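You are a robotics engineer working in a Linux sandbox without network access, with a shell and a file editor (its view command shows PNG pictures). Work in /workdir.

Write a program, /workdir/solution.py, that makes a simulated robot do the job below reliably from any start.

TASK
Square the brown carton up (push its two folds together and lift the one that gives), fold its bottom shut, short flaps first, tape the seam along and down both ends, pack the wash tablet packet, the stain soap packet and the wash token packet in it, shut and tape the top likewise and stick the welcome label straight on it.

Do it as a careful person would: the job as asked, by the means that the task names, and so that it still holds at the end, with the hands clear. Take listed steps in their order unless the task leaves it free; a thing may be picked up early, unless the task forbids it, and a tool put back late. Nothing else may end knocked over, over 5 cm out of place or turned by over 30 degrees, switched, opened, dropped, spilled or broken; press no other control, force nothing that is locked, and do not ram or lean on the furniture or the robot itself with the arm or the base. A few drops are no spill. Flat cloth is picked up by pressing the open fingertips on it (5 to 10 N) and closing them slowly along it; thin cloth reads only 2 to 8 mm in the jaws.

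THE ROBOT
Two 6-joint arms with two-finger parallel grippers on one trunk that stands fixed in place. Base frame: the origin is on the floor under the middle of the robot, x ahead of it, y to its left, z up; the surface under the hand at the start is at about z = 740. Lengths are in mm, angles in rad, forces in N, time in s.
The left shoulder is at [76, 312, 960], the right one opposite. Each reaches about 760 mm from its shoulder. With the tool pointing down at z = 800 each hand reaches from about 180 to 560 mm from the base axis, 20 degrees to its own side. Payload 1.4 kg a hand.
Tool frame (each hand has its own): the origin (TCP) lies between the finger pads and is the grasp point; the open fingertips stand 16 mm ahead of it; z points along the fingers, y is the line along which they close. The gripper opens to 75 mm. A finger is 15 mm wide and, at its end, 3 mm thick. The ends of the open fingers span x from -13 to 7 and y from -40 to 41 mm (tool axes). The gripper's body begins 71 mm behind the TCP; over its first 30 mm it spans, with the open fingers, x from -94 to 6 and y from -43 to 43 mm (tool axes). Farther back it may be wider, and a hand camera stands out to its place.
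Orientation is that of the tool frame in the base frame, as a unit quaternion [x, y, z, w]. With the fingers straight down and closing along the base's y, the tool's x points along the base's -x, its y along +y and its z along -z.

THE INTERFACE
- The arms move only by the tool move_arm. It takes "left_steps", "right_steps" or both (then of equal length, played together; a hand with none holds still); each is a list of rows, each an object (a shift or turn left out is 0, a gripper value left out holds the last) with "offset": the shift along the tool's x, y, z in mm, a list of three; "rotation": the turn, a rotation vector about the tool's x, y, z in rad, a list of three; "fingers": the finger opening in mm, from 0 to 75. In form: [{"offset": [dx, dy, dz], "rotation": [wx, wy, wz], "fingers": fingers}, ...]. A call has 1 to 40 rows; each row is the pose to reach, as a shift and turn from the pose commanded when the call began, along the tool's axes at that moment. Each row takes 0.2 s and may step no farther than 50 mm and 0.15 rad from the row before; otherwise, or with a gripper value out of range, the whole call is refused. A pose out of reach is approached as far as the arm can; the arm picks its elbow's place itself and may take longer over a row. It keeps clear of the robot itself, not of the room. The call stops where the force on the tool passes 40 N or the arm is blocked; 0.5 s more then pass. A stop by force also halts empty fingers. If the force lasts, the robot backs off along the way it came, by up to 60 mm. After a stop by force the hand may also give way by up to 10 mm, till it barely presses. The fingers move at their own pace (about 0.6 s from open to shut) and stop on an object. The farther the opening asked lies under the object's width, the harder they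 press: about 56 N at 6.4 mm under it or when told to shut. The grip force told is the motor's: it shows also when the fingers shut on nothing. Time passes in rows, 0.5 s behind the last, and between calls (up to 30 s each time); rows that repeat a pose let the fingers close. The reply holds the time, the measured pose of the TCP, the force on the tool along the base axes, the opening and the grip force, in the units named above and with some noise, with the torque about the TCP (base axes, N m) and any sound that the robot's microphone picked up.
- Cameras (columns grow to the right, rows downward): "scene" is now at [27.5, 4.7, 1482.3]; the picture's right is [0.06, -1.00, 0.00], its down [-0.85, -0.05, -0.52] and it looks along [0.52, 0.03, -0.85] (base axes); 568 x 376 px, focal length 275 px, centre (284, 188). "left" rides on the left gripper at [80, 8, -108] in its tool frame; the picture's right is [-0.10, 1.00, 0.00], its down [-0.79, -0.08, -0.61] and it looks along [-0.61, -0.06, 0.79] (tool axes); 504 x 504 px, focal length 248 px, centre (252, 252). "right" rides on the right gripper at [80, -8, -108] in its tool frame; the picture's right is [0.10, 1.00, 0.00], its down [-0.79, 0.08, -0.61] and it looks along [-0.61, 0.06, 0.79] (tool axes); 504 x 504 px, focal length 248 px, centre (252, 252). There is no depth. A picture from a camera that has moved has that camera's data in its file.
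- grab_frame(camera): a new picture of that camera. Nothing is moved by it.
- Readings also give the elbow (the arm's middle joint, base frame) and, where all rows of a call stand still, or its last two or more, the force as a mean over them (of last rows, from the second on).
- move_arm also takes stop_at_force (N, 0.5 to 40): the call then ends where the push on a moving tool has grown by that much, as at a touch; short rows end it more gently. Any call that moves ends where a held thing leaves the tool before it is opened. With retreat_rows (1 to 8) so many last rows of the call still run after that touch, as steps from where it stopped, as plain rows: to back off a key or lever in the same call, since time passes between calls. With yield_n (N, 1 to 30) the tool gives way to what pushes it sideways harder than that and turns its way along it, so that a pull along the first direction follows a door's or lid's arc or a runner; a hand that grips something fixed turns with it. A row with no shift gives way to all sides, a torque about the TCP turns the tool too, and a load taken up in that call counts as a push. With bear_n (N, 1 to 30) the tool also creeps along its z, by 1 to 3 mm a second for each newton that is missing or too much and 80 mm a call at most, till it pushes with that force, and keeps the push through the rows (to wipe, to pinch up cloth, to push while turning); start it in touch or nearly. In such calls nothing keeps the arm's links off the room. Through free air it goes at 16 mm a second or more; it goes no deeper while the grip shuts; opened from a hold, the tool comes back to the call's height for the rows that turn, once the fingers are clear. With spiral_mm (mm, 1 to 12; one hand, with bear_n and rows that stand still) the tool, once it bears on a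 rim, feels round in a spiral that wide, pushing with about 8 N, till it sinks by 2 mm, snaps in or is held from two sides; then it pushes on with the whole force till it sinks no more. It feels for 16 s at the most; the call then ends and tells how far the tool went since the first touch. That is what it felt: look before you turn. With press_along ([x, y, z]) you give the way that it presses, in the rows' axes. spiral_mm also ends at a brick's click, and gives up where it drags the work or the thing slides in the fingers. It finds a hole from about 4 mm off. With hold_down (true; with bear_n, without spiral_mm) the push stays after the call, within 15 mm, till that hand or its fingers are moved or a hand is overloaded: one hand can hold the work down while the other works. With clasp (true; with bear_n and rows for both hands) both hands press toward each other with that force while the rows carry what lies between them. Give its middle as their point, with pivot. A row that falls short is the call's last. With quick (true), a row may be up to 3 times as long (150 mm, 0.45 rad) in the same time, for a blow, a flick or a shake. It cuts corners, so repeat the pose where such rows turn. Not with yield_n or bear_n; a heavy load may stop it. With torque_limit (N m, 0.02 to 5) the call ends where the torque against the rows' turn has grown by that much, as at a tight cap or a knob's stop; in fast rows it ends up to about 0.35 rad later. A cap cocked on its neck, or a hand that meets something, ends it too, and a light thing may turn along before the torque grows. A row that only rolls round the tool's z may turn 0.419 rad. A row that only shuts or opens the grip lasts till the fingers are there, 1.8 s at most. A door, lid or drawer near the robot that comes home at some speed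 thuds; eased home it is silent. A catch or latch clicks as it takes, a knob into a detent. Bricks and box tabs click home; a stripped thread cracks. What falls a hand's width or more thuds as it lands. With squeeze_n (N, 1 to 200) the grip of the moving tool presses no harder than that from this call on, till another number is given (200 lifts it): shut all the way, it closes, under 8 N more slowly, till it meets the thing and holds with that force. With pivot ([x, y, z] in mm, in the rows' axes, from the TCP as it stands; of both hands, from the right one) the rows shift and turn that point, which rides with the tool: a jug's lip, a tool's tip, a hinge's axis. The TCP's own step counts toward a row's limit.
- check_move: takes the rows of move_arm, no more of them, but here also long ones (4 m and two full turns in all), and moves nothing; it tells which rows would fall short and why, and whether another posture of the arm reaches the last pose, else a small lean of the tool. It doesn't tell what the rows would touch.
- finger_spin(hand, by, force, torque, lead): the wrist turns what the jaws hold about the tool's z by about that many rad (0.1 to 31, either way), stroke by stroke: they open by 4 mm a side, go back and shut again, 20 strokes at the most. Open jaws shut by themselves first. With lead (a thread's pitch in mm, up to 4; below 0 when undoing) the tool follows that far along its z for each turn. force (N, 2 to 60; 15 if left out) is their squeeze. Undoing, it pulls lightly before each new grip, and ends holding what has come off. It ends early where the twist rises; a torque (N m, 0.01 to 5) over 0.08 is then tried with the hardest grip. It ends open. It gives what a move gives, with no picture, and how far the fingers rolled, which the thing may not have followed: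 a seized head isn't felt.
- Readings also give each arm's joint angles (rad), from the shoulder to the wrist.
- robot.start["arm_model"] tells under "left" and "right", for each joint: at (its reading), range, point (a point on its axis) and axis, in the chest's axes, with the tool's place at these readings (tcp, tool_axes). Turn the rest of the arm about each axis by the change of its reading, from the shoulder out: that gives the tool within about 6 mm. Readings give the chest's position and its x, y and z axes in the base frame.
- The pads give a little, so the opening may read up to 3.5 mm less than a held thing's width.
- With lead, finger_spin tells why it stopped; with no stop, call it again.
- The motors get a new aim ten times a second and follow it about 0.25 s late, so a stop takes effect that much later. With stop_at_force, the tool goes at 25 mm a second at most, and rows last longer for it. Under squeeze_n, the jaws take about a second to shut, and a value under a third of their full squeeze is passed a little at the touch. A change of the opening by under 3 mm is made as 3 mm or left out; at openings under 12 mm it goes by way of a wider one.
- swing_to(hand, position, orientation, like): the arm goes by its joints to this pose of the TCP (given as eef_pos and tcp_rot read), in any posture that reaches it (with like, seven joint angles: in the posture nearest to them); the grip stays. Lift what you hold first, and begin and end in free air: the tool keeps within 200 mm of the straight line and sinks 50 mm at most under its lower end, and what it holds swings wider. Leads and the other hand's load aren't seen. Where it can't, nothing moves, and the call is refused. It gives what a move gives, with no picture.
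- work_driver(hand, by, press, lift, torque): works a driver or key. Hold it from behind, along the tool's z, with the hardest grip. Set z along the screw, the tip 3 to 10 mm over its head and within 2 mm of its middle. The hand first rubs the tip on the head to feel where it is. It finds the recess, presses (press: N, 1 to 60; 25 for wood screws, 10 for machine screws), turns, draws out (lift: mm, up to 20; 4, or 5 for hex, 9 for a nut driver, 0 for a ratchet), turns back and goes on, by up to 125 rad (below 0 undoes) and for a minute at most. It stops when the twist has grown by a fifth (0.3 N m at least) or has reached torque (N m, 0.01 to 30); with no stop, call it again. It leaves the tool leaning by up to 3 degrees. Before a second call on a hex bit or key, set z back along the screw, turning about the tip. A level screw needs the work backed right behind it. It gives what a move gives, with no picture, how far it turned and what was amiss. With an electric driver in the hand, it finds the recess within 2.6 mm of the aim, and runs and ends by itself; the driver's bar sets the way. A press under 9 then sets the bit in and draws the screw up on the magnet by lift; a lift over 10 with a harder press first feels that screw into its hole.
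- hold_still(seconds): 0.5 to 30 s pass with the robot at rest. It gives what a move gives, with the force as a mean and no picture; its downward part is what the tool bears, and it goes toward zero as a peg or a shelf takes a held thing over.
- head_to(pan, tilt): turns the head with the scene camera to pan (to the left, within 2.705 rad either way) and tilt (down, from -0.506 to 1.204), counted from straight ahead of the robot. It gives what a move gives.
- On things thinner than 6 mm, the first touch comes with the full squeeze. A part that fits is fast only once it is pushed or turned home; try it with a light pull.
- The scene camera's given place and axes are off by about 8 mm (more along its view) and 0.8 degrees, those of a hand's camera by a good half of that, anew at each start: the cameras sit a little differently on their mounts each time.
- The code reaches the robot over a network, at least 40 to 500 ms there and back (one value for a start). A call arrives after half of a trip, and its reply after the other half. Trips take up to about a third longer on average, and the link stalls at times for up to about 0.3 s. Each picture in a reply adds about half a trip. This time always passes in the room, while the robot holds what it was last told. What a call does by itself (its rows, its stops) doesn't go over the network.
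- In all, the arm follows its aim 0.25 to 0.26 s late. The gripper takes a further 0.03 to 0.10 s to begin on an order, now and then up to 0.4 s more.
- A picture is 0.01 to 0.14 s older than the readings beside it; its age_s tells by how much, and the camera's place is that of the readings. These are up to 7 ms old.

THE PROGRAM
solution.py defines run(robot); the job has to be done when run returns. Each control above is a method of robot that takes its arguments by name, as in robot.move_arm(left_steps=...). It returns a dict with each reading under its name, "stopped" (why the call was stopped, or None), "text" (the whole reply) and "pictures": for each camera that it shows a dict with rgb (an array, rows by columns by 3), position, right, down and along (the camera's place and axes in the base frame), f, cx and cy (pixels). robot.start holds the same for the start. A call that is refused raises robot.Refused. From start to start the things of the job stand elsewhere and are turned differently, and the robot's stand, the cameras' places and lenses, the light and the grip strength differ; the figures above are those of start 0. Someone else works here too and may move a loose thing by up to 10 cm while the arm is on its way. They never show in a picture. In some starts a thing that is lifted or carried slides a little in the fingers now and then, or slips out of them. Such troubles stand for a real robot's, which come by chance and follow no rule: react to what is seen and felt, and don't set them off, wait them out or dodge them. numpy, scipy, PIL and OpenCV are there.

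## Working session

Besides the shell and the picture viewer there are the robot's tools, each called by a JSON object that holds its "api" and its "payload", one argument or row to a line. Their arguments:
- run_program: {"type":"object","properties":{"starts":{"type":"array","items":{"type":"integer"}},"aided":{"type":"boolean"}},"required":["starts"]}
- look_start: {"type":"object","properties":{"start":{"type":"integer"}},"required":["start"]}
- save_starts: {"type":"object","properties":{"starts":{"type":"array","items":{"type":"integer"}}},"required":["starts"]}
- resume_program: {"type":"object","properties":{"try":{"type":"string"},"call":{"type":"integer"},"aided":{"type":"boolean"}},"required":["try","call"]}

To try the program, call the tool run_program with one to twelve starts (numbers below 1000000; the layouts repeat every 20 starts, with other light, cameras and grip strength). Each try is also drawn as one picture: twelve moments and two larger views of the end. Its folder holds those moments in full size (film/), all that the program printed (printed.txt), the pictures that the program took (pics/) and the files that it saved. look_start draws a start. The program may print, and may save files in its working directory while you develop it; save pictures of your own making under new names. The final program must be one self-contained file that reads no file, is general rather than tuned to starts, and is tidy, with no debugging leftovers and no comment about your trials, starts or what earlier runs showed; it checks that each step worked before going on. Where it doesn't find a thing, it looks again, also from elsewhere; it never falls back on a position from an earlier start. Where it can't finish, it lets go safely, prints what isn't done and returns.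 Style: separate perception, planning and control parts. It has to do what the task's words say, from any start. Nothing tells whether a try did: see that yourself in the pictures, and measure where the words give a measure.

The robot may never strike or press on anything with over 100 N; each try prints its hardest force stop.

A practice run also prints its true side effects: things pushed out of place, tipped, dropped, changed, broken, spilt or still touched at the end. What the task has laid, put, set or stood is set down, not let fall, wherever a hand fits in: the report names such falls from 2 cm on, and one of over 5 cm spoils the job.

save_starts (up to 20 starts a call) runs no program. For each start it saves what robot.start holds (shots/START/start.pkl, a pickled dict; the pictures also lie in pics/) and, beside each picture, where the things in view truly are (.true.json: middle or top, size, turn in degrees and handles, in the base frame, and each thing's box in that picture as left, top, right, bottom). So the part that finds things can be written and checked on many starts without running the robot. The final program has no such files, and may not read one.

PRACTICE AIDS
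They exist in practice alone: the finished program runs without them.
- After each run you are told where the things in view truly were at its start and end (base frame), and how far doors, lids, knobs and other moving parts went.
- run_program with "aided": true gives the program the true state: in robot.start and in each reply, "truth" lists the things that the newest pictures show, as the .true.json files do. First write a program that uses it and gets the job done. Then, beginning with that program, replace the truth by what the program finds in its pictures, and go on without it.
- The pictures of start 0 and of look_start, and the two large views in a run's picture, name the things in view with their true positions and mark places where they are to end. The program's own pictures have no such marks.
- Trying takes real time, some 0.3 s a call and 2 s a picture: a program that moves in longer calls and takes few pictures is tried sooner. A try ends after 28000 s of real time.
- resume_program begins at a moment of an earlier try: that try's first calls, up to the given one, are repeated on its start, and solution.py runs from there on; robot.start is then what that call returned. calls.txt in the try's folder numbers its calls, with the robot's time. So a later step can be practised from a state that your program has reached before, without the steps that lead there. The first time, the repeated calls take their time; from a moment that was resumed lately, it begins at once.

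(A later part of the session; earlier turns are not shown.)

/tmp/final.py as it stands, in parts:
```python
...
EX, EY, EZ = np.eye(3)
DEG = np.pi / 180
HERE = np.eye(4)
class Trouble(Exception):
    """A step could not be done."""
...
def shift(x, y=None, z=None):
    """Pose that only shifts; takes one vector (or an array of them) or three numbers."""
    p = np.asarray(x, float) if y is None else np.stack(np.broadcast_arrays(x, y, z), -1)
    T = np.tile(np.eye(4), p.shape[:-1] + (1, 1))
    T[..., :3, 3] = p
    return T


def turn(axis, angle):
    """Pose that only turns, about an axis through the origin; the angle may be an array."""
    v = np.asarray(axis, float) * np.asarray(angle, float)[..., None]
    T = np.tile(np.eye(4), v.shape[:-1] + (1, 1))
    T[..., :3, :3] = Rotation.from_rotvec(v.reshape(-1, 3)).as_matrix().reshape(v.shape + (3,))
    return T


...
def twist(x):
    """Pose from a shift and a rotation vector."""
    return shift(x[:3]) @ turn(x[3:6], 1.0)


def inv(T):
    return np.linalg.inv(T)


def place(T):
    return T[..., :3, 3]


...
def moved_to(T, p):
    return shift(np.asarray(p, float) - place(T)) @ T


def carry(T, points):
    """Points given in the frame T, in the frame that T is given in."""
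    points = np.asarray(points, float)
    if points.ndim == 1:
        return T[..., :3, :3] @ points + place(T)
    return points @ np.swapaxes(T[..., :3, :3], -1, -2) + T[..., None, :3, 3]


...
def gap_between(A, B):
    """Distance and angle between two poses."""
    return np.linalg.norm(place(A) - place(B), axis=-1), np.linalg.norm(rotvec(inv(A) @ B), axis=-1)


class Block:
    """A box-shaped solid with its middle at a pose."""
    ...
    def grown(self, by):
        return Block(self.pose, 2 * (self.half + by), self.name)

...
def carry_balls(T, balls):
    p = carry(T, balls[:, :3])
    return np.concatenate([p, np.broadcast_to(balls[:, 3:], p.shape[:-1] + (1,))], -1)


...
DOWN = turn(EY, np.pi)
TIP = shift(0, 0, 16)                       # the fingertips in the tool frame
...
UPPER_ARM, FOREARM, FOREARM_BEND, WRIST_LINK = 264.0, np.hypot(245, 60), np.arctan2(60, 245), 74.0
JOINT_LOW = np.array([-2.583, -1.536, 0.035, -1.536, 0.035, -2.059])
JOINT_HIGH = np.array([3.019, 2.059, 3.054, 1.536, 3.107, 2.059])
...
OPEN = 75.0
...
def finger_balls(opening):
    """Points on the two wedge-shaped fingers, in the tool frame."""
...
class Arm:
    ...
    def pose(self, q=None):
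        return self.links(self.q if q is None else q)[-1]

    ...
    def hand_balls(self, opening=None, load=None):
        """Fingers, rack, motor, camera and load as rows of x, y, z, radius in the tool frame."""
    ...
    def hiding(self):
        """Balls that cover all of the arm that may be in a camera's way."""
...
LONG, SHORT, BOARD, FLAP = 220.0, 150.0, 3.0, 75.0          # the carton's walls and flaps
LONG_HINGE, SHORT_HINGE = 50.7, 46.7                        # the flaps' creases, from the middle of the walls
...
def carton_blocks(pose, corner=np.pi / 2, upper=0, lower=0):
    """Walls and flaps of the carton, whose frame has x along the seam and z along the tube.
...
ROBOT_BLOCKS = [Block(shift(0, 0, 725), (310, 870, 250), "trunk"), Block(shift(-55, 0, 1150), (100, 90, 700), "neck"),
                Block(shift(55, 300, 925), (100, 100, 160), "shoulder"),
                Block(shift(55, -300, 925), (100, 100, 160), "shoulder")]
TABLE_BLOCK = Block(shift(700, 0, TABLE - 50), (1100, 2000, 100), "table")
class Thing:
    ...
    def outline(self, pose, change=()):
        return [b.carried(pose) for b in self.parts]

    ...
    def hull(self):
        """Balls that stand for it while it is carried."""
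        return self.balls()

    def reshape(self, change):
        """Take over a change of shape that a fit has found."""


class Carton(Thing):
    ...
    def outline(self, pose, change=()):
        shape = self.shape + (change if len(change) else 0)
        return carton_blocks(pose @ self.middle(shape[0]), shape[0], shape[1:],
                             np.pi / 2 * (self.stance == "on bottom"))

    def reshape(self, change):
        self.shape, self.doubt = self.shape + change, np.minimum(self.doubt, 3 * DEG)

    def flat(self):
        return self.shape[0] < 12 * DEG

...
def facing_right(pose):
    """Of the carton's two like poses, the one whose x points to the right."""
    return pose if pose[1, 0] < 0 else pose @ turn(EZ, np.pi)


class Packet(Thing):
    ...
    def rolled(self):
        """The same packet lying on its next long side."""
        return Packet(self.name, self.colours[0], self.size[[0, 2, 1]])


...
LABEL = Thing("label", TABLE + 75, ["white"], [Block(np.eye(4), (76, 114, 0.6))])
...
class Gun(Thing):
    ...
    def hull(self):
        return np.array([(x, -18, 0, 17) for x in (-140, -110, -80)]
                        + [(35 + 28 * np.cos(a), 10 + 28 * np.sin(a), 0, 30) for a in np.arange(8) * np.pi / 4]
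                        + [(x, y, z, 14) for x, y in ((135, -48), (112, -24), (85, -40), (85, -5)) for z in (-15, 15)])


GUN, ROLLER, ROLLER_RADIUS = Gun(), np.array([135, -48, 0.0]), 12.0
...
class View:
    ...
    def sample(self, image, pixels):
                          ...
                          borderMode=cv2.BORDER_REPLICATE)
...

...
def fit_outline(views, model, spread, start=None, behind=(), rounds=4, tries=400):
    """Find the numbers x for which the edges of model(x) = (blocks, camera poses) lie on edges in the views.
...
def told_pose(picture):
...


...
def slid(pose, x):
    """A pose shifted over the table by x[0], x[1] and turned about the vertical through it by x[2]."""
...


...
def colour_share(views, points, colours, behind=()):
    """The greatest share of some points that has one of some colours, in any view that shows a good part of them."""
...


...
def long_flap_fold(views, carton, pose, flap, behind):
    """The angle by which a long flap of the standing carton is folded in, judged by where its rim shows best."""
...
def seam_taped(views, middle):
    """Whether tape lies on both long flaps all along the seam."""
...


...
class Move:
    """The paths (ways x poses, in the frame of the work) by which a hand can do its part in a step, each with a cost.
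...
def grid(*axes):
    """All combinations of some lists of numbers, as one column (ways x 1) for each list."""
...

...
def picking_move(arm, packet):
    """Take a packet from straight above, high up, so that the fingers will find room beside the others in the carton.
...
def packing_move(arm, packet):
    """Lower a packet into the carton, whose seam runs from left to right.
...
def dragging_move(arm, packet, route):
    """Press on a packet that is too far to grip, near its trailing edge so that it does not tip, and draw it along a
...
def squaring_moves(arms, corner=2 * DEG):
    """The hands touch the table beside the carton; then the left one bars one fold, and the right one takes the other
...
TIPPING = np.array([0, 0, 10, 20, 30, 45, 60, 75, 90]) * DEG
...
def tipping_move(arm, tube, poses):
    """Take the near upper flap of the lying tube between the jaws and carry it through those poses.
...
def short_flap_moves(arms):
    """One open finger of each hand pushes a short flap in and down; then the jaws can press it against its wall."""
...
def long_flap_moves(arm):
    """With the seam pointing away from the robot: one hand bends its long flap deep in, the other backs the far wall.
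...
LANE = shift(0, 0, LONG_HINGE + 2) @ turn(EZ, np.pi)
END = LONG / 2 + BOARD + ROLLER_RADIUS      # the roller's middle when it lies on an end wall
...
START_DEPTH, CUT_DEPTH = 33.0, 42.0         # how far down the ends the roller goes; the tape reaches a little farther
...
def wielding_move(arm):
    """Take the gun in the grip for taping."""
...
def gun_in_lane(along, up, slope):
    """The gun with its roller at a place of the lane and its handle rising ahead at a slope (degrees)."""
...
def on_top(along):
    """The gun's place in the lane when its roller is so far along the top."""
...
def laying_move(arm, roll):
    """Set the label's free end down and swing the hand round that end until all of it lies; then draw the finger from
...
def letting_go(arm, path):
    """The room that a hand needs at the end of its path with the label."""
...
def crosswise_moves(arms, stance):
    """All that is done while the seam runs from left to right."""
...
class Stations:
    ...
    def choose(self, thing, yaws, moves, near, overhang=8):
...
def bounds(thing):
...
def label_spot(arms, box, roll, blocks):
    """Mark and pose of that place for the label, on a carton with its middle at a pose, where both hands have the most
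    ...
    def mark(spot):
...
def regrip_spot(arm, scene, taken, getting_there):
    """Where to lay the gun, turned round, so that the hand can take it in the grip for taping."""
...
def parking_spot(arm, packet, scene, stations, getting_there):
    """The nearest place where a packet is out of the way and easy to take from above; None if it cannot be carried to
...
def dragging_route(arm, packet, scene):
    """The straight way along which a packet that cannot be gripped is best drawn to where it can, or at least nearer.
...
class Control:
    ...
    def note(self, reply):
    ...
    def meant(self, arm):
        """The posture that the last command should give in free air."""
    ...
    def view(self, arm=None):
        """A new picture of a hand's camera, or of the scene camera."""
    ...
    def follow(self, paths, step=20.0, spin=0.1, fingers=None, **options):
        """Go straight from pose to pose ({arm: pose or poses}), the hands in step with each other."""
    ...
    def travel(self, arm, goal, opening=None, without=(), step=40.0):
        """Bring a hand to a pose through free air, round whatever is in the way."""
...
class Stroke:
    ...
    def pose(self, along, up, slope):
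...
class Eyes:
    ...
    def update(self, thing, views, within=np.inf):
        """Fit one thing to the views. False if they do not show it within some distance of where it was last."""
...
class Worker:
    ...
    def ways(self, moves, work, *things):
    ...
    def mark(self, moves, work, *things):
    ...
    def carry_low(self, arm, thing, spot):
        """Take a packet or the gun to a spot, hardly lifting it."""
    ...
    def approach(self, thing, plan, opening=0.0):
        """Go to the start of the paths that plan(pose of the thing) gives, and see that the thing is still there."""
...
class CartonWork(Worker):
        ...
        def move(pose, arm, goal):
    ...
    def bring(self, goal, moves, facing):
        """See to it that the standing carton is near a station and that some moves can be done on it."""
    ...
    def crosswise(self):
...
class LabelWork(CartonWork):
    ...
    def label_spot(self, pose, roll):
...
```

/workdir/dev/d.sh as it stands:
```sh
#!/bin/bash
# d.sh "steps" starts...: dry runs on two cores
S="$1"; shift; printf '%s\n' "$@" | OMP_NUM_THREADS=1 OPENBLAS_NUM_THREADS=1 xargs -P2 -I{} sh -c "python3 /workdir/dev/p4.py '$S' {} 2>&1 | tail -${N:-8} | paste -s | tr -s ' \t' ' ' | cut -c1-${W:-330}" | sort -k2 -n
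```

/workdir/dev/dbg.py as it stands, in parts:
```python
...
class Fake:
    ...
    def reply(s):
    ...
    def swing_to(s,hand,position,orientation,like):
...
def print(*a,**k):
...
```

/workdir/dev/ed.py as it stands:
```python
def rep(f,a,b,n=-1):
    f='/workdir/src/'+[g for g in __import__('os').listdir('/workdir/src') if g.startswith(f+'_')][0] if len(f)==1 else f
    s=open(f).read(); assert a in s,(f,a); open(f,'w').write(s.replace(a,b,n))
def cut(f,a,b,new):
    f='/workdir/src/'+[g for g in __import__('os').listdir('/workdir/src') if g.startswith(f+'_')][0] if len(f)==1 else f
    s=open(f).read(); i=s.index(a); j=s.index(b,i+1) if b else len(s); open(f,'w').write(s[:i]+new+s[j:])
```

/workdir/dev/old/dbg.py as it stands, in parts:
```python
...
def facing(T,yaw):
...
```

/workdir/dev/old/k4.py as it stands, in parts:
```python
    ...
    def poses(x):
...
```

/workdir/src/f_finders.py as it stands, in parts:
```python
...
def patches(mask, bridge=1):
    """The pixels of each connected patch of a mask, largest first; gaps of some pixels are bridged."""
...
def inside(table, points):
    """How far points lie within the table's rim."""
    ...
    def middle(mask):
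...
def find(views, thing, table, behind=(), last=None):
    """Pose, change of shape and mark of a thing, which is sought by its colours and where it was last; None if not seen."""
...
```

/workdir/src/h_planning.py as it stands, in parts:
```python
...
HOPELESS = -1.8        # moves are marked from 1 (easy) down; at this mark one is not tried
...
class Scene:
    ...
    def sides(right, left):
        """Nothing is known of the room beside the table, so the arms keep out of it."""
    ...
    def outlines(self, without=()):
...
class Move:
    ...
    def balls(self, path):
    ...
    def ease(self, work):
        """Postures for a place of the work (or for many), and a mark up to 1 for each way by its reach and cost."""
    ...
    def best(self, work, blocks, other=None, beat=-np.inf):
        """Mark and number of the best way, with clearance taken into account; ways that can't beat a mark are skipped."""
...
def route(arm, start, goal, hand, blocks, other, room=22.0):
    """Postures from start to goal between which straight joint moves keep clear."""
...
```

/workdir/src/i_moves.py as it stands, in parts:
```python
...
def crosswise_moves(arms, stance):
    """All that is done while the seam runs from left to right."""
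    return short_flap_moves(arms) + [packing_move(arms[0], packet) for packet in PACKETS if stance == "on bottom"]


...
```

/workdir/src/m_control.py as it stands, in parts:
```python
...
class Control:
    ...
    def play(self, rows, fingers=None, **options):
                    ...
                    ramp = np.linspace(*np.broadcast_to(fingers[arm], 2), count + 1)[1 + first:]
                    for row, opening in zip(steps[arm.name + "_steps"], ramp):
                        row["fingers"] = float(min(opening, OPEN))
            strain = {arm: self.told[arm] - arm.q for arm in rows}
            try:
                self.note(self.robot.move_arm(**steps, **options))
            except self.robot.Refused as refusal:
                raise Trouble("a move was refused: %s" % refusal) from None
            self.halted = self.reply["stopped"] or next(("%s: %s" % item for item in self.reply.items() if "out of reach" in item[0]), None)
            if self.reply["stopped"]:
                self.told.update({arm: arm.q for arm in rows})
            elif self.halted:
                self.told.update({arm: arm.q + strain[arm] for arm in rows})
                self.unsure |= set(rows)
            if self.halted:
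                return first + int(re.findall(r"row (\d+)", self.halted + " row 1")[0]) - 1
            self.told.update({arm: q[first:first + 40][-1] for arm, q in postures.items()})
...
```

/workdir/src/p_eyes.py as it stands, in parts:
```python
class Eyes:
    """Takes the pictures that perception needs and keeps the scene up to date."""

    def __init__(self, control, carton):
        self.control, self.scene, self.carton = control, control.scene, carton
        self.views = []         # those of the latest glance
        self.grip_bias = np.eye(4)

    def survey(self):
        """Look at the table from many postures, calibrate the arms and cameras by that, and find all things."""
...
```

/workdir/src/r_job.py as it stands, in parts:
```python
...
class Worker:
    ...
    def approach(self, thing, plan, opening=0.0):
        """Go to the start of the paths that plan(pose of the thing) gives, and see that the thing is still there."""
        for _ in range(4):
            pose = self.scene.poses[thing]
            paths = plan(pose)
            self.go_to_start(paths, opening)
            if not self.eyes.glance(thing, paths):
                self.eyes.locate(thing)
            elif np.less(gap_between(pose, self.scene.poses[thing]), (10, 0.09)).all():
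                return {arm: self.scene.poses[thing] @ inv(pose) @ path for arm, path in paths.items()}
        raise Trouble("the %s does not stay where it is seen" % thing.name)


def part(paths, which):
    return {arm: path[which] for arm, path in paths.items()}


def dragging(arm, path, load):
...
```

```bash
cd /workdir/dev; cat > /tmp/edits.txt <<'E'
@b17
    """How far (rad) a posture is from the joints' stops, a stretched elbow, and a hand folded to the arm."""
@b30
    level, back = [-45, -42, -32, -27, -20, -5, 16], [-98, -98, -68, -58, -45, -28, -7]
    thick = [36, 34, 28, 25, 20, 10, 3]
@b73
        cosine = (out ** 2 + up ** 2 - UPPER_ARM ** 2 - FOREARM ** 2) / (2 * UPPER_ARM * FOREARM)
        bend = np.arccos(np.clip(cosine, -1, 1))
@c27
            crease = wall @ shift(0, 0, up * hinge)
            flap = crease @ turn(EX, up * np.resize(angles, 4)[i]) @ shift(0, 0, up * (FLAP / 2 + 0.7))
@c83
            height = BOARD + SHORT / 2 * np.sin(self.shape[0] if corner is None else corner)
            return shift(0, 0, height) @ turn(EX, -np.pi / 2)
@c90
        lower_flaps = np.pi / 2 * (self.stance == "on bottom")
        return carton_blocks(pose @ self.middle(shape[0]), shape[0], shape[1:], lower_flaps)
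@d73
        on_ray = (balls ** 2).sum(1) - depth ** 2 < self.hiding[:, 3] ** 2
        seen &= ~(on_ray & (depth > 0) & (depth < reach[:, None])).any(1)
@d128
            strips = [view.sample(view.rgb, (self.pixels + k * along)[:, None] + steps) for k in (-1.5, 0, 1.5)]
            rgb = np.mean(strips, 0)
@d132
            sharpness = np.maximum(2 * here - before - after, 1e-6)
            self.at = np.arange(-reach, reach + 1) + peak * (after - before) / (2 * sharpness)
@d149
    x is expected within `spread` of zero. Returns x, its information matrix and the share of the outline found.
@e16
    arm.base, arm.camera = arm.base @ twist(errors[:6]), arm.camera @ twist(errors[12:])
    arm.zero = arm.zero + errors[6:12]
@f107
    bridge = 2 + int(scale * (20 if thing is GUN else 6 if isinstance(thing, Packet) else 0))
    for pixels in patches(mask & known, bridge)[:4]:
@f125
    """Fit a thing's outline to the views, from a pose nearby. Returns a mark up to 2, pose and change of shape."""
@f153
    """The grip on a thing that may have slid or turned between the pads, from the scene's view and the hand's."""
@f169
    """Pose, change of shape and mark of a thing, sought by its colours and where it was last; None if not seen."""
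@f183
        repeated = any(np.less(gap_between(pose, g), (12, 0.15)).all() for g in guesses)
        if overlap > max(0.3, rough[0][0] - 0.12) and not repeated:
@f194
    """The flat carton's pose with x toward the fold that gives; a slit lies a short wall's width from the other."""
@g29
    """Shape and pose of the lying carton after a try at opening it. If it has hardly opened, it counts as flat."""
@g46
    """Whether both short flaps lie level, bright against the gap between them. `middle` has y away from the camera."""
@g67
    lines = [carry(middle, [(x, y, LONG_HINGE + 2) for x in np.linspace(-95, 95, 20)]) for y in (-8, 8)]
    return all(colour_share(views, line, ["tape"]) > 0.8 for line in lines)
@h16
        self.unseen = [Block(shift(600, 0, 780), (800, 1400, 80)), Block(shift(800, 100, 870), (460, 700, 280)),
                       *self.sides(-480, 460)]
@h26
        body = [b.grown(self.body_room) for b in ROBOT_BLOCKS]
        return things + self.unseen + body + ([] if "table" in without else [TABLE_BLOCK])
@h60
            leaning = base @ turn((np.cos(way), np.sin(way), 0), tilt)
            found.append(leaning @ turn(EZ, np.arange(rolls) * 2 * np.pi / rolls))
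@h66
    """The paths (ways x poses, in the work's frame) by which a hand can do its part in a step, each with a cost."""
@h89
        padded = self.arm.balls(q, self.bare) + [0, 0, 0, 42]
        return np.concatenate([self.arm.balls(q, self.hand), padded], 1).reshape(-1, 4)
@h98
        """Mark and number of the best way, clearance included; ways that cannot beat a given mark are skipped."""
@h110
        """What some ways, given by their postures, lose for want of room. The robot also checks the told posture."""
@h145
        batches = 1 + len(hopeful) * move.paths[..., 0, 0].size // 100000
        for some in np.array_split(hopeful, batches) if len(hopeful) else []:
@i54
    """Take a packet from straight above, high up, so that the fingers find room beside the others in the carton."""
@i81
    """Press on a packet that is too far to grip, near its trailing edge lest it tip, and draw it along a route."""
@i90
    """Both hands press on the flat or shut carton, far apart, and slide it along a route; several pairs of moves."""
@i108
    """The angles (rad) between the walls through which the carton is taken; from the last it springs back to square."""
@i114
    """The hands touch the table beside the carton; the left one bars one fold, and the right takes the other round."""
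@i120
    rising = (LONG - half + apart + np.r_[SHORT, SHORT * np.cos(a) + 3 * np.sin(a)],
              np.r_[0, (SHORT + 2) * np.sin(a) - 2])
@i143
    pitched = flap @ turn(EX, np.pi / 2 - np.maximum(slope * DEG - TIPPING, 0))
    hands = pitched @ turn(EY, tilt * DEG) @ DOWN @ turn(EZ, roll * DEG)
@i206
    flap_tops = shift(x, side * (SHORT + BOARD) / 2, LONG_HINGE + FLAP - 10)
    grips = flap_tops @ turn(EY, tilt * DEG) @ DOWN @ turn(EZ, roll * DEG)
@i212
    """With the seam pointing away from the robot, one hand bends its long flap in and the other backs the far wall."""
@i227
# The roller's way round the carton: along, up, and the slope of the gun's handle.
STROKE = np.array([[-END - 25, 22, 92], [-END, -START_DEPTH, 95], [-END, 0, 90],
                   [-100, 12, 88], [-40, 12, 62], [50, 12, 46], [112, 12, 40],
@i228
                   [END + 9, -16, 38], [END, -CUT_DEPTH, 38], [END, -CUT_DEPTH, 54], [END + 30, -38, 54]])
@i269
    """The tool in the label's frame: it points along the label, down at a slope (degrees), finger over finger."""
@i274
    """Get the jaws round the label's overhanging end, lift that end until it lies along them, and draw it off."""
@i288
    """Set the label's free end down and swing round that end until all lies; then draw the finger from under it."""
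@i291
    y = LABEL.size[1] / 2 - free * np.cos(angle) - [0, 0, 0, 1, 2, 3, 36]
    z = free * np.sin(angle) + [30, 2, 2, 3, 4, 5, 18]
@j2
    """The places on the table where the steps are best done, by reach and by the room between the other things."""
@j34
        self.taken.append(carry_balls(spot, bounds(thing).balls(40)))
        self.taken += [move.balls(move.path(spot, self.fixed)) for move in moves]
@j55
    """Mark and pose of that place for the label where both hands have most room, given the carton's middle."""
@j60
        if ease <= HOPELESS:
            return ease
        return min(ease, pinning.best(spot, blocks, letting_go(arms[1], spot @ laying.paths[way]), HOPELESS)[0])
@j88
    x, y, yaw = np.squeeze(grid(np.arange(220, 520, 25), np.arange(-600, -200, 25), np.arange(-165, 166, 15)))
@j90
    on_table = inside(scene.table, carry(spots, GUN.hull()[:, :3])).min(1) > 15
    spots = spots[on_table & (wielding_move(arm).ease(spots)[1][:, 0] > 0)]
@j103
    """The nearest place where a packet is out of the way and easy to take; None if it cannot be carried to any."""
@j105
    x, y, yaw = np.squeeze(grid(np.arange(200, 560, 20), np.arange(140, 600, 20), np.arange(-75, 91, 15)))
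@j119
    """The straight way along which a packet that cannot be gripped is best drawn to where it can, or nearer."""
@m34
            nominal.camera = inv(nominal.pose(self.told[arm])) @ told_pose(robot.start["pictures"][arm.name])
            arm.camera = nominal.camera
@m87
            shortfalls = ("%s: %s" % item for item in self.reply.items() if "out of reach" in item[0])
            self.halted = self.reply["stopped"] or next(shortfalls, None)
@m143
        hand = arm.hand_balls()
        if opening is not None:
            hand = np.r_[arm.hand_balls(max(opening, arm.width)), finger_balls(min(opening, arm.width))]
@m159
        """Take up the joints' sag and friction, so that the hands reach some poses, unless they rest on something."""
@n2
    """Leads the tape gun's roller round the carton; its touches correct the lane, and the tape's sounds are counted."""
@n23
        command = self.roller.command(self.pose(goal[0], goal[2], slope), self.lane[:3, :3] @ force)
        self.control.follow({self.arm: command}, 6)
@p46
            orders = ([first] + [v for v in [overview] + views if v is not first] for first in [overview] + views)
            if not any(self.update(thing, order) for order in orders):
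@p67
            near = None if last is None else shift(0, 0, rolled.level - thing.level) @ last
            better = find(views, rolled, scene.table, behind, near)
@r62
        arm.holding = thing
        arm.grip = moved_to(meant, [reached[0, 3], meant[1, 3], reached[2, 3]])     # the jaws centre it
@s30
            near = np.less(gap_between(pose, goal), (45, 0.2)).all()
            if near and self.mark(squaring_moves(self.arms), pose, carton) > 0:
@s46
        """Push the two folds together, lift the one that gives, and take it so far over that the tube stays open."""
@s172
            detour = gap_between(way[1], station)[0]
            return self.mark([move(self.scene.poses[carton], *way)], HERE, carton) - detour / 300
@s174
        nearer = min(station[0, 3] - 315, inside(self.scene.table, place(station)) - 50)
        goals = shift(np.linspace(0, -nearer, 3), 0, 0) @ station
@s243
        stance = self.carton.stance
        self.bring(self.stations.crosswise[stance], crosswise_moves(self.arms, stance), facing_right)
@s291
        """Fold both short flaps in and pinch them to their walls, so that they spring back no higher than level."""
@s293
        paths = self.approach_carton(short_flap_moves(self.arms), facing_right, 60)
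@s318
        paths = self.approach_carton(long_flap_moves(arm), facing_ahead)
@s347
        behind = self.scene.outlines([carton])
        carton.shape[flap] = long_flap_fold(self.eyes.views, carton, self.scene.poses[carton], flap, behind)
@t11
            getting_there = functools.partial(self.carrying_mark, self.left, packet)
            spot = parking_spot(self.left, packet, self.scene, self.stations, getting_there)
@t28
            work = facing_right(self.scene.poses[carton]) @ carton.middle()
            self.control.travel(arm, self.ways([packing_move(arm, packet)], work, carton)[arm][0], 0)
@t38
        picking = [picking_move(arm, packet)]
        path = self.approach(packet, lambda pose: self.ways(picking, pose, packet), packet.opening)[arm]
@t41
        path = self.approach_carton([packing_move(arm, packet)], facing_right, None)[arm]
@t55

        def plan(pose):
            return self.ways([dragging_move(arm, packet, dragging_route(arm, packet, self.scene))], HERE, packet)

        path = self.approach(packet, plan)[arm]
@u26
            getting_there = functools.partial(self.carrying_mark, arm, GUN)
            self.carry_low(arm, GUN, regrip_spot(arm, scene, self.stations.taken, getting_there))
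@u46
        path = self.approach_carton([astride], facing_ahead, OPEN)[arm]
@u76
        """Lay a strip up the far end, along the seam and down the near end, and cut it. True if it sounded right."""
@v63
        laying = [laying_move(right, roll)]
        path = self.approach(carton, lambda pose: self.ways(laying, self.label_spot(pose, roll), carton), None)[right]
@w34
        """Get the hands off the work and put down what they hold, but for the label. Returns what they have lost."""
@w60
                folded = self.carton.shape[[2, 4]].min() > 45 * DEG
                if folded and not seam_taped(self.eyes.views, pose @ self.carton.middle()):
E
python3 - <<'E'
import re,glob,ast
ed={}
for m in re.finditer(r'^@([a-y])(\d+)\n(.*?)(?=^@[a-y]\d+\n|\Z)',open('/tmp/edits.txt').read(),re.S|re.M):
    ed.setdefault(m[1],{})[int(m[2])]=m[3].rstrip('\n')
allsrc="".join(open(f).read() for f in sorted(glob.glob('/workdir/src_bak_1200/[a-y]_*.py')))
glob_names={n.name for n in ast.parse(allsrc).body if isinstance(n,(ast.FunctionDef,ast.ClassDef))}
def names(t): 
    return {n.id for n in ast.walk(t) if isinstance(n,ast.Name)}|{n.arg for n in ast.walk(t) if isinstance(n,ast.arg)}|{n.name for n in ast.walk(t) if isinstance(n,ast.FunctionDef)}
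for k,e in ed.items():
    f=glob.glob('/workdir/src_bak_1200/%s_*.py'%k)[0]; old=open(f).read(); L=old.split('\n'); t=ast.parse(old)
    for n,new in e.items():
        assert len(L[n-1])>120
        fs=[x for x in ast.walk(t) if isinstance(x,ast.FunctionDef) and x.lineno<=n<=x.end_lineno]
        made=set(re.findall(r'^\s*(\w+) = ',new,re.M))-set(re.findall(r'\w+',L[n-1]))
        for v in made:
            if v in glob_names or any(v in names(x) for x in fs): print('CLASH',k,n,v)
        L[n-1]=new
    open(f.replace('src_bak_1200','src'),'w').write('\n'.join(L))
E
python3 - <<'E'
from ed import *
rep('r','''        raise Trouble("the %s does not stay where it is seen" % thing.name)
''','''        raise Trouble("the %s does not stay where it is seen" % thing.name)

    def approach_carton(self, moves, facing, opening=0.0):
        """Approach the standing carton for some moves, whose frame is its middle, facing a given way."""
        carton = self.carton
        return self.approach(carton, lambda pose: self.ways(moves, facing(pose) @ carton.middle(), carton), opening)
''')
E
grep -n -A4 "^def grid" ../src/*.py; grep -n "column\[:, 0\]" ../src/*.py; sed -n 194,199p ../src/h_planning.py; sed -n 126,130p ../src/f_finders.py; grep -n -B1 -A2 "self.flat = \|stroke, over_top\|beside = Move\|behind = Move\|swing_to" ../src/*.py | cut -d: -f2- | cut -c1-190
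```

```text
../src/i_moves.py:11:def grid(*axes):
../src/i_moves.py-12-    """All combinations of some lists of numbers, as one column (ways x 1) for each list."""
../src/i_moves.py-13-    return [column.reshape(-1, 1) for column in np.meshgrid(*[np.asarray(a, float) for a in axes], indexing="ij")]
../src/i_moves.py-14-
../src/i_moves.py-15-
../src/i_moves.py:33:    tilt, lean, along, flip = (column[:, 0] for column in grid(tilts, leans, alongs, [0, 180]))
../src/i_moves.py:207:    side, x, tilt, roll = (column[:, 0] for column in grid([-1, 1], [0, -30, 30], np.arange(-50, 51, 10), [0, 180]))
../src/j_stations.py:46:    x, y, yaw = (column[:, 0] for column in grid(np.arange(290, 500, 12), np.arange(-120, 200, 15), yaws))
../src/j_stations.py:125:    dx, dy = (column[:, 0] for column in grid(np.arange(-150, 61, 15), np.arange(-150, 151, 15)))
    trees = [[[q]] + [[q, e] for e in escapes(q)] for q in (start, goal)]
    for a, b in sorted(itertools.product(*trees), key=lambda ab: np.abs(np.diff(ab[0] + ab[1][::-1], axis=0)).sum()):
        if free(a[-1], b[-1]):
            return shortened(a + b[::-1])
    rng = np.random.default_rng(0)
    for n in range(500):
    """Fit a thing's outline to the views, from a pose nearby. Returns a mark up to 2, pose and change of shape."""
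    cameras = [view.pose for view in views]
    x, _, share = fit_outline(views, lambda x: (thing.outline(slid(pose, x), x[3:]), cameras), np.r_[8, 8, 0.12, thing.doubt],
                              None, behind, tries=150)
    right, seen = 0, 1
../src/i_moves.py-254-    top, (left, right), grip = LANE[2, 3], arms, gun_grip(0, True)
255:    stroke, over_top, down_end = (Move(right, LANE @ gun_in_lane(*np.transpose(places))[None] @ grip, 0.0, 22, carry_balls(inv(grip), GUN.hull()))
]))
../src/i_moves.py-257-    pitch, = grid([18, 12, 25])
--
../src/i_moves.py-259-    pitch, lean = grid([0, 15, 30], [40, 50])
260:    beside = Move(left, reaching(left, 0, 60, top + np.array([40, 0]), lean, pitch), (np.abs(pitch - 15) + lean - 40)[:, 0] / 200,
../src/i_moves.py-261-                  meanwhile=over_top, push=12)
../src/i_moves.py-262-    x, y, pitch, lean, roll = grid([0, 30], [8, 30], [0, 15, 30], [0, 15, 30], [-90, -45, 0, 45, 90])
263:    behind = Move(left, reaching(left, x, y, top + np.array([40, 0]), lean, pitch, roll), (y / 2 + pitch + lean + np.abs(roll) / 5)[:, 0] / 150,
../src/i_moves.py-264-                  room=18, meanwhile=down_end, push=HOLDING_FORCE)
../src/i_moves.py-265-    return [stroke, astride, beside, behind]
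--
../src/j_stations.py-18-        tipping = tipped(tube, shift(-55, 0, 0), shift(-55, 0, 0))
19:        self.flat = self.choose(carton, [-90, -80, -100, -70, -110], squaring_moves(arms) + [tipping_move(arms[0], tube, tipping)],
../src/j_stations.py-20-                                beside, overhang=35)
../src/j_stations.py-21-        self.taken += [carry_balls(self.flat @ pose, tube.balls()) for pose in tipping]
--

136:                self.note(self.robot.swing_to(hand=arm.name, position=place(T).tolist(), like=np.insert(q, 2, 0).tolist(),
3, :3]).as_quat().tolist()))
../src/m_control.py-138-                self.unsure.discard(arm)
```

```bash
cd /workdir/dev; sed -n 252,259p ../src/i_moves.py; sed -n 132,139p ../src/m_control.py; sed -n 199,202p ../src/h_planning.py; sed -n 46,52p ../src/j_stations.py; sed -n 20,23p ../src/i_moves.py; sed -n 122,126p ../src/c_things.py >/dev/null; grep -n -A2 "^TABLETS" ../src/c_things.py; sed -n 1,12p ../src/f_finders.py | tail -7
```

```text
def taping_moves(arms):
    """The right hand's stroke, and the left hand's holds meanwhile: astride the seam, beside it and behind the gun."""
    top, (left, right), grip = LANE[2, 3], arms, gun_grip(0, True)
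    stroke, over_top, down_end = (Move(right, LANE @ gun_in_lane(*np.transpose(places))[None] @ grip, 0.0, 22, carry_balls(inv(grip), GUN.hull()))
                                  for places in (STROKE, [on_top(along) for along in range(-90, 111, 40)], STROKE[-5:]))
    pitch, = grid([18, 12, 25])
    astride = Move(left, reaching(left, -50, 0, top + np.array([75, 0]), 0, pitch), np.abs(pitch[:, 0] - 18) / 100, 60)
    pitch, lean = grid([0, 15, 30], [40, 50])
        if arm in self.unsure:
            q = within_limits(self.told[arm], 0.05)
            self.told[arm], T = q, self.nominal[arm].pose(q)
            with contextlib.suppress(self.robot.Refused):
                self.note(self.robot.swing_to(hand=arm.name, position=place(T).tolist(), like=np.insert(q, 2, 0).tolist(),
                                              orientation=Rotation.from_matrix(T[:3, :3]).as_quat().tolist()))
                self.unsure.discard(arm)

    for n in range(500):
        grow, meet = trees[n % 2], trees[1 - n % 2]
        aim = np.clip(start + (goal - start) * rng.random() + rng.normal(size=6) * (0.25 + n / 800) - [0, 0.15, 0.1, 0, 0, 0],
                      JOINT_LOW + 0.1, JOINT_HIGH - 0.1)
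    x, y, yaw = (column[:, 0] for column in grid(np.arange(290, 500, 12), np.arange(-120, 200, 15), yaws))
    spots, hull = flat_pose(x, y, carton.level, yaw * DEG), bounds(carton)
    spots = spots[inside(table, carry(spots, hull.corners())).min(1) > -overhang]
    cost = (-crowding(clearance(carry_balls(spots, hull.balls(40)), blocks, taken), 30) + np.abs(wrap(yaw_of(spots) - yaw_of(near), np.pi)) / 3
            + np.linalg.norm((place(spots) - place(near))[:, :2], axis=1) / 800)
    mark, best = best_station(spots, cost, moves, blocks)
    return mark, spots[best]
    """
    return (shift(x, arm.side * np.asarray(y), z) @ turn(EY, -np.asarray(pitch) * DEG) @ turn(EX, -arm.side * np.asarray(lean) * DEG)
            @ DOWN @ turn(EZ, arm.side * np.asarray(roll) * DEG) @ inv(TIP))

132:TABLETS, SOAP, TOKENS = PACKETS = [Packet("wash tablet packet", "blue", (88, 54, 36)), Packet("stain soap packet", "green", (84, 50, 30)),
133-                                   Packet("wash token packet", "yellow", (62, 34, 30))]
134-LEAFLET = Thing("leaflet", TABLE, ["white"], [Block(turn(EY, 29.5 * DEG) @ shift(2, 0, 152), (4, 420, 304))], period=2 * np.pi)
    "table": ((1.8, 0.42, -0.2, 0), (2.9, 1.2, 0.14, 2.68)), "red": ((2.0, 0.42, -0.25, 2.72), (3.3, 2.5, 0.22, 4)),
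    "card": ((2.2, -0.02, 0.15), (3.25, 0.25, 0.44)), "tape": ((2.2, 0.2, 0.47), (3.15, 0.75, 1.1)),
    "white": ((3.05, -0.14, -0.14), (4, 0.09, 0.11)), "blue": ((1.8, -1.3, -1.4), (3.2, -0.28, -0.42)),
    "green": ((1.8, -1.5, 0.2), (3.2, -0.42, 1.1)), "yellow": ((2.3, -0.12, 0.5), (3.4, 0.17, 1.8)),
    "blue in the carton": ((1.6, -1.3, -1.4), (3.2, 0, -0.25)), "green in the carton": ((1.6, -1.5, 0.1), (3.2, -0.3, 1.4)),
    "yellow in the carton": ((1.9, -0.1, 0.85), (3.3, 0.5, 2.2))}
```

```bash
cd /workdir/dev; python3 - <<'E'
from ed import *
rep('i','''indexing="ij")]

''','''indexing="ij")]


def flat_grid(*axes):
    """The same combinations, as one plain array for each list."""
    return [column[:, 0] for column in grid(*axes)]

''')
rep('i','(column[:, 0] for column in grid(tilts, leans, alongs, [0, 180]))','flat_grid(tilts, leans, alongs, [0, 180])')
rep('i','(column[:, 0] for column in grid([-1, 1], [0, -30, 30], np.arange(-50, 51, 10), [0, 180]))','flat_grid([-1, 1], [0, -30, 30], np.arange(-50, 51, 10), [0, 180])')
rep('j','(column[:, 0] for column in grid(np.arange(290, 500, 12), np.arange(-120, 200, 15), yaws))','flat_grid(np.arange(290, 500, 12), np.arange(-120, 200, 15), yaws)')
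rep('j','(column[:, 0] for column in grid(np.arange(-150, 61, 15), np.arange(-150, 151, 15)))','flat_grid(np.arange(-150, 61, 15), np.arange(-150, 151, 15))')
rep('j','np.squeeze(grid(np.arange(220, 520, 25), np.arange(-600, -200, 25), np.arange(-165, 166, 15)))','flat_grid(np.arange(220, 520, 25), np.arange(-600, -200, 25), np.arange(-165, 166, 15))')
rep('j','np.squeeze(grid(np.arange(200, 560, 20), np.arange(140, 600, 20), np.arange(-75, 91, 15)))','flat_grid(np.arange(200, 560, 20), np.arange(140, 600, 20), np.arange(-75, 91, 15))')
rep('j','''        self.flat = self.choose(carton, [-90, -80, -100, -70, -110], squaring_moves(arms) + [tipping_move(arms[0], tube, tipping)],
                                beside, overhang=35)''','''        opening = squaring_moves(arms) + [tipping_move(arms[0], tube, tipping)]
        self.flat = self.choose(carton, [-90, -80, -100, -70, -110], opening, beside, overhang=35)''')
rep('i','''    stroke, over_top, down_end = (Move(right, LANE @ gun_in_lane(*np.transpose(places))[None] @ grip, 0.0, 22, carry_balls(inv(grip), GUN.hull()))
                                  for places in (STROKE, [on_top(along) for along in range(-90, 111, 40)], STROKE[-5:]))
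''','''
    def rolling(places):
        paths = LANE @ gun_in_lane(*np.transpose(places))[None] @ grip
        return Move(right, paths, 0.0, 22, carry_balls(inv(grip), GUN.hull()))

    stroke, over_top, down_end = map(rolling, (STROKE, [on_top(along) for along in range(-90, 111, 40)], STROKE[-5:]))
''')
rep('i','''lean, pitch), (np.abs(pitch - 15) + lean - 40)[:, 0] / 200,
                  meanwhile''','''lean, pitch),
                  (np.abs(pitch - 15) + lean - 40)[:, 0] / 200, meanwhile''')
rep('i','''lean, pitch, roll), (y / 2 + pitch + lean + np.abs(roll) / 5)[:, 0] / 150,
                  room=18''','''lean, pitch, roll),
                  (y / 2 + pitch + lean + np.abs(roll) / 5)[:, 0] / 150, room=18''')
rep('i''','''* DEG) @ turn(EX, -arm.side * np.asarray(lean) * DEG)
            @ DOWN @ turn(EZ, arm.side * np.asarray(roll) * DEG) @ inv(TIP))''','''* DEG)
            @ turn(EX, -arm.side * np.asarray(lean) * DEG) @ DOWN @ turn(EZ, arm.side * np.asarray(roll) * DEG)
            @ inv(TIP))''')
rep('m','''            with contextlib.suppress(self.robot.Refused):
                self.note(self.robot.swing_to(hand=arm.name, position=place(T).tolist(), like=np.insert(q, 2, 0).tolist(),
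                                              orientation=Rotation.from_matrix(T[:3, :3]).as_quat().tolist()))''','''            goal = dict(position=place(T).tolist(), orientation=Rotation.from_matrix(T[:3, :3]).as_quat().tolist())
            with contextlib.suppress(self.robot.Refused):
                self.note(self.robot.swing_to(hand=arm.name, like=np.insert(q, 2, 0).tolist(), **goal))''')
rep('h','''        aim = np.clip(start + (goal - start) * rng.random() + rng.normal(size=6) * (0.25 + n / 800) - [0, 0.15, 0.1, 0, 0, 0],
                      JOINT_LOW + 0.1, JOINT_HIGH - 0.1)''','''        aim = start + (goal - start) * rng.random() + rng.normal(size=6) * (0.25 + n / 800)
        aim = np.clip(aim - [0, 0.15, 0.1, 0, 0, 0], JOINT_LOW + 0.1, JOINT_HIGH - 0.1)''')
rep('f','''    x, _, share = fit_outline(views, lambda x: (thing.outline(slid(pose, x), x[3:]), cameras), np.r_[8, 8, 0.12, thing.doubt],
                              None, behind, tries=150)''','''    x, _, share = fit_outline(views, lambda x: (thing.outline(slid(pose, x), x[3:]), cameras),
                              np.r_[8, 8, 0.12, thing.doubt], None, behind, tries=150)''')
rep('f','''    "table": ((1.8, 0.42, -0.2, 0), (2.9, 1.2, 0.14, 2.68)), "red": ((2.0, 0.42, -0.25, 2.72), (3.3, 2.5, 0.22, 4)),
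    "card": ((2.2, -0.02, 0.15), (3.25, 0.25, 0.44)), "tape": ((2.2, 0.2, 0.47), (3.15, 0.75, 1.1)),
    "white": ((3.05, -0.14, -0.14), (4, 0.09, 0.11)), "blue": ((1.8, -1.3, -1.4), (3.2, -0.28, -0.42)),
    "green": ((1.8, -1.5, 0.2), (3.2, -0.42, 1.1)), "yellow": ((2.3, -0.12, 0.5), (3.4, 0.17, 1.8)),
    "blue in the carton": ((1.6, -1.3, -1.4), (3.2, 0, -0.25)), "green in the carton": ((1.6, -1.5, 0.1), (3.2, -0.3, 1.4)),
''','''    "table": ((1.8, 0.42, -0.2, 0), (2.9, 1.2, 0.14, 2.68)),
    "red": ((2.0, 0.42, -0.25, 2.72), (3.3, 2.5, 0.22, 4)),
    "card": ((2.2, -0.02, 0.15), (3.25, 0.25, 0.44)),
    "tape": ((2.2, 0.2, 0.47), (3.15, 0.75, 1.1)),
    "white": ((3.05, -0.14, -0.14), (4, 0.09, 0.11)),
    "blue": ((1.8, -1.3, -1.4), (3.2, -0.28, -0.42)),
    "green": ((1.8, -1.5, 0.2), (3.2, -0.42, 1.1)),
    "yellow": ((2.3, -0.12, 0.5), (3.4, 0.17, 1.8)),
    "blue in the carton": ((1.6, -1.3, -1.4), (3.2, 0, -0.25)),
    "green in the carton": ((1.6, -1.5, 0.1), (3.2, -0.3, 1.4)),
''')
E
grep -n "opening" ../src/j_stations.py; python3 tidy.py /tmp/final.py; cat ../src/[a-y]_*.py > /tmp/raw.py; diff /tmp/raw.py /tmp/final.py | grep '^>' | grep -v '^> *$' | cut -c3- | awk '{print substr($0,1,125)}' | wc -l; N=3 W=200 ./d.sh 20 8 10
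```

```text
19:        opening = squaring_moves(arms) + [tipping_move(arms[0], tube, tipping)]
20:        self.flat = self.choose(carton, [-90, -80, -100, -70, -110], opening, beside, overhang=35)
3052 lines; left long:
84
== 8 [500 380 152] [339 360 92] [400 440 145] gun [ 502 -384 -4] [ 470 -475 -124] calls 435
== 10 [540 320 81] [440 380 103] [360 320 60] gun [ 501 -535 -4] [ 470 -550 41] calls 451
```

```bash
cd /workdir/dev; cat > lint.py <<'E'
import ast,sys,builtins,re
s=open(sys.argv[1]).read(); t=ast.parse(s)
G={n.name for n in t.body if isinstance(n,(ast.FunctionDef,ast.ClassDef))}
for n in t.body:
    if isinstance(n,(ast.Import,ast.ImportFrom)): G|={(a.asname or a.name) for a in n.names}
    elif not isinstance(n,(ast.FunctionDef,ast.ClassDef)): G|={x.id for x in ast.walk(n) if isinstance(x,ast.Name) and isinstance(x.ctx,ast.Store)}
tops=[n for n in t.body if isinstance(n,ast.FunctionDef)]+[m for n in t.body if isinstance(n,ast.ClassDef) for m in n.body if isinstance(m,ast.FunctionDef)]
for f in tops:
    st={x.id for x in ast.walk(f) if isinstance(x,ast.Name) and isinstance(x.ctx,ast.Store)}|{x.arg for x in ast.walk(f) if isinstance(x,ast.arg)}|{x.name for x in ast.walk(f) if isinstance(x,(ast.FunctionDef,ast.ExceptHandler)) and x is not f and x.name}
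    ld={x.id for x in ast.walk(f) if isinstance(x,ast.Name) and isinstance(x.ctx,ast.Load)}
    if st-ld-{'_','self'}: print('unused',f.name,st-ld-{'_','self'})
    if ld-st-G-set(dir(builtins)): print('undefined',f.name,ld-st-G-set(dir(builtins)))
for g in sorted(G|{f.name for f in tops}):
    if len(re.findall(r'\b%s\b'%g,s))<2: print('never used',g)
print(re.findall(r'.*(?:open\(|pickle|truth|log\().*',s))
E
python3 lint.py /tmp/final.py; python3 tidy.py; ls -la ../solution.py
```

```text
unused outline {'change'}
unused reshape {'change'}
unused carry_low {'pose'}
unused drag_packet {'pose'}
never used run
['    r, g, b = np.moveaxis(np.log(rgb + 12), -1, 0)', '    return np.dstack([tone(rgb), 0.6 * np.log(np.maximum(rgb[..., 0] - rgb[..., 1], 0) + 12)])', 'def flat_or_open(views, table, behind, last):']
3052 lines; left long:
-rw-r--r-- 1 agent agent 156114 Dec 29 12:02 ../solution.py
```

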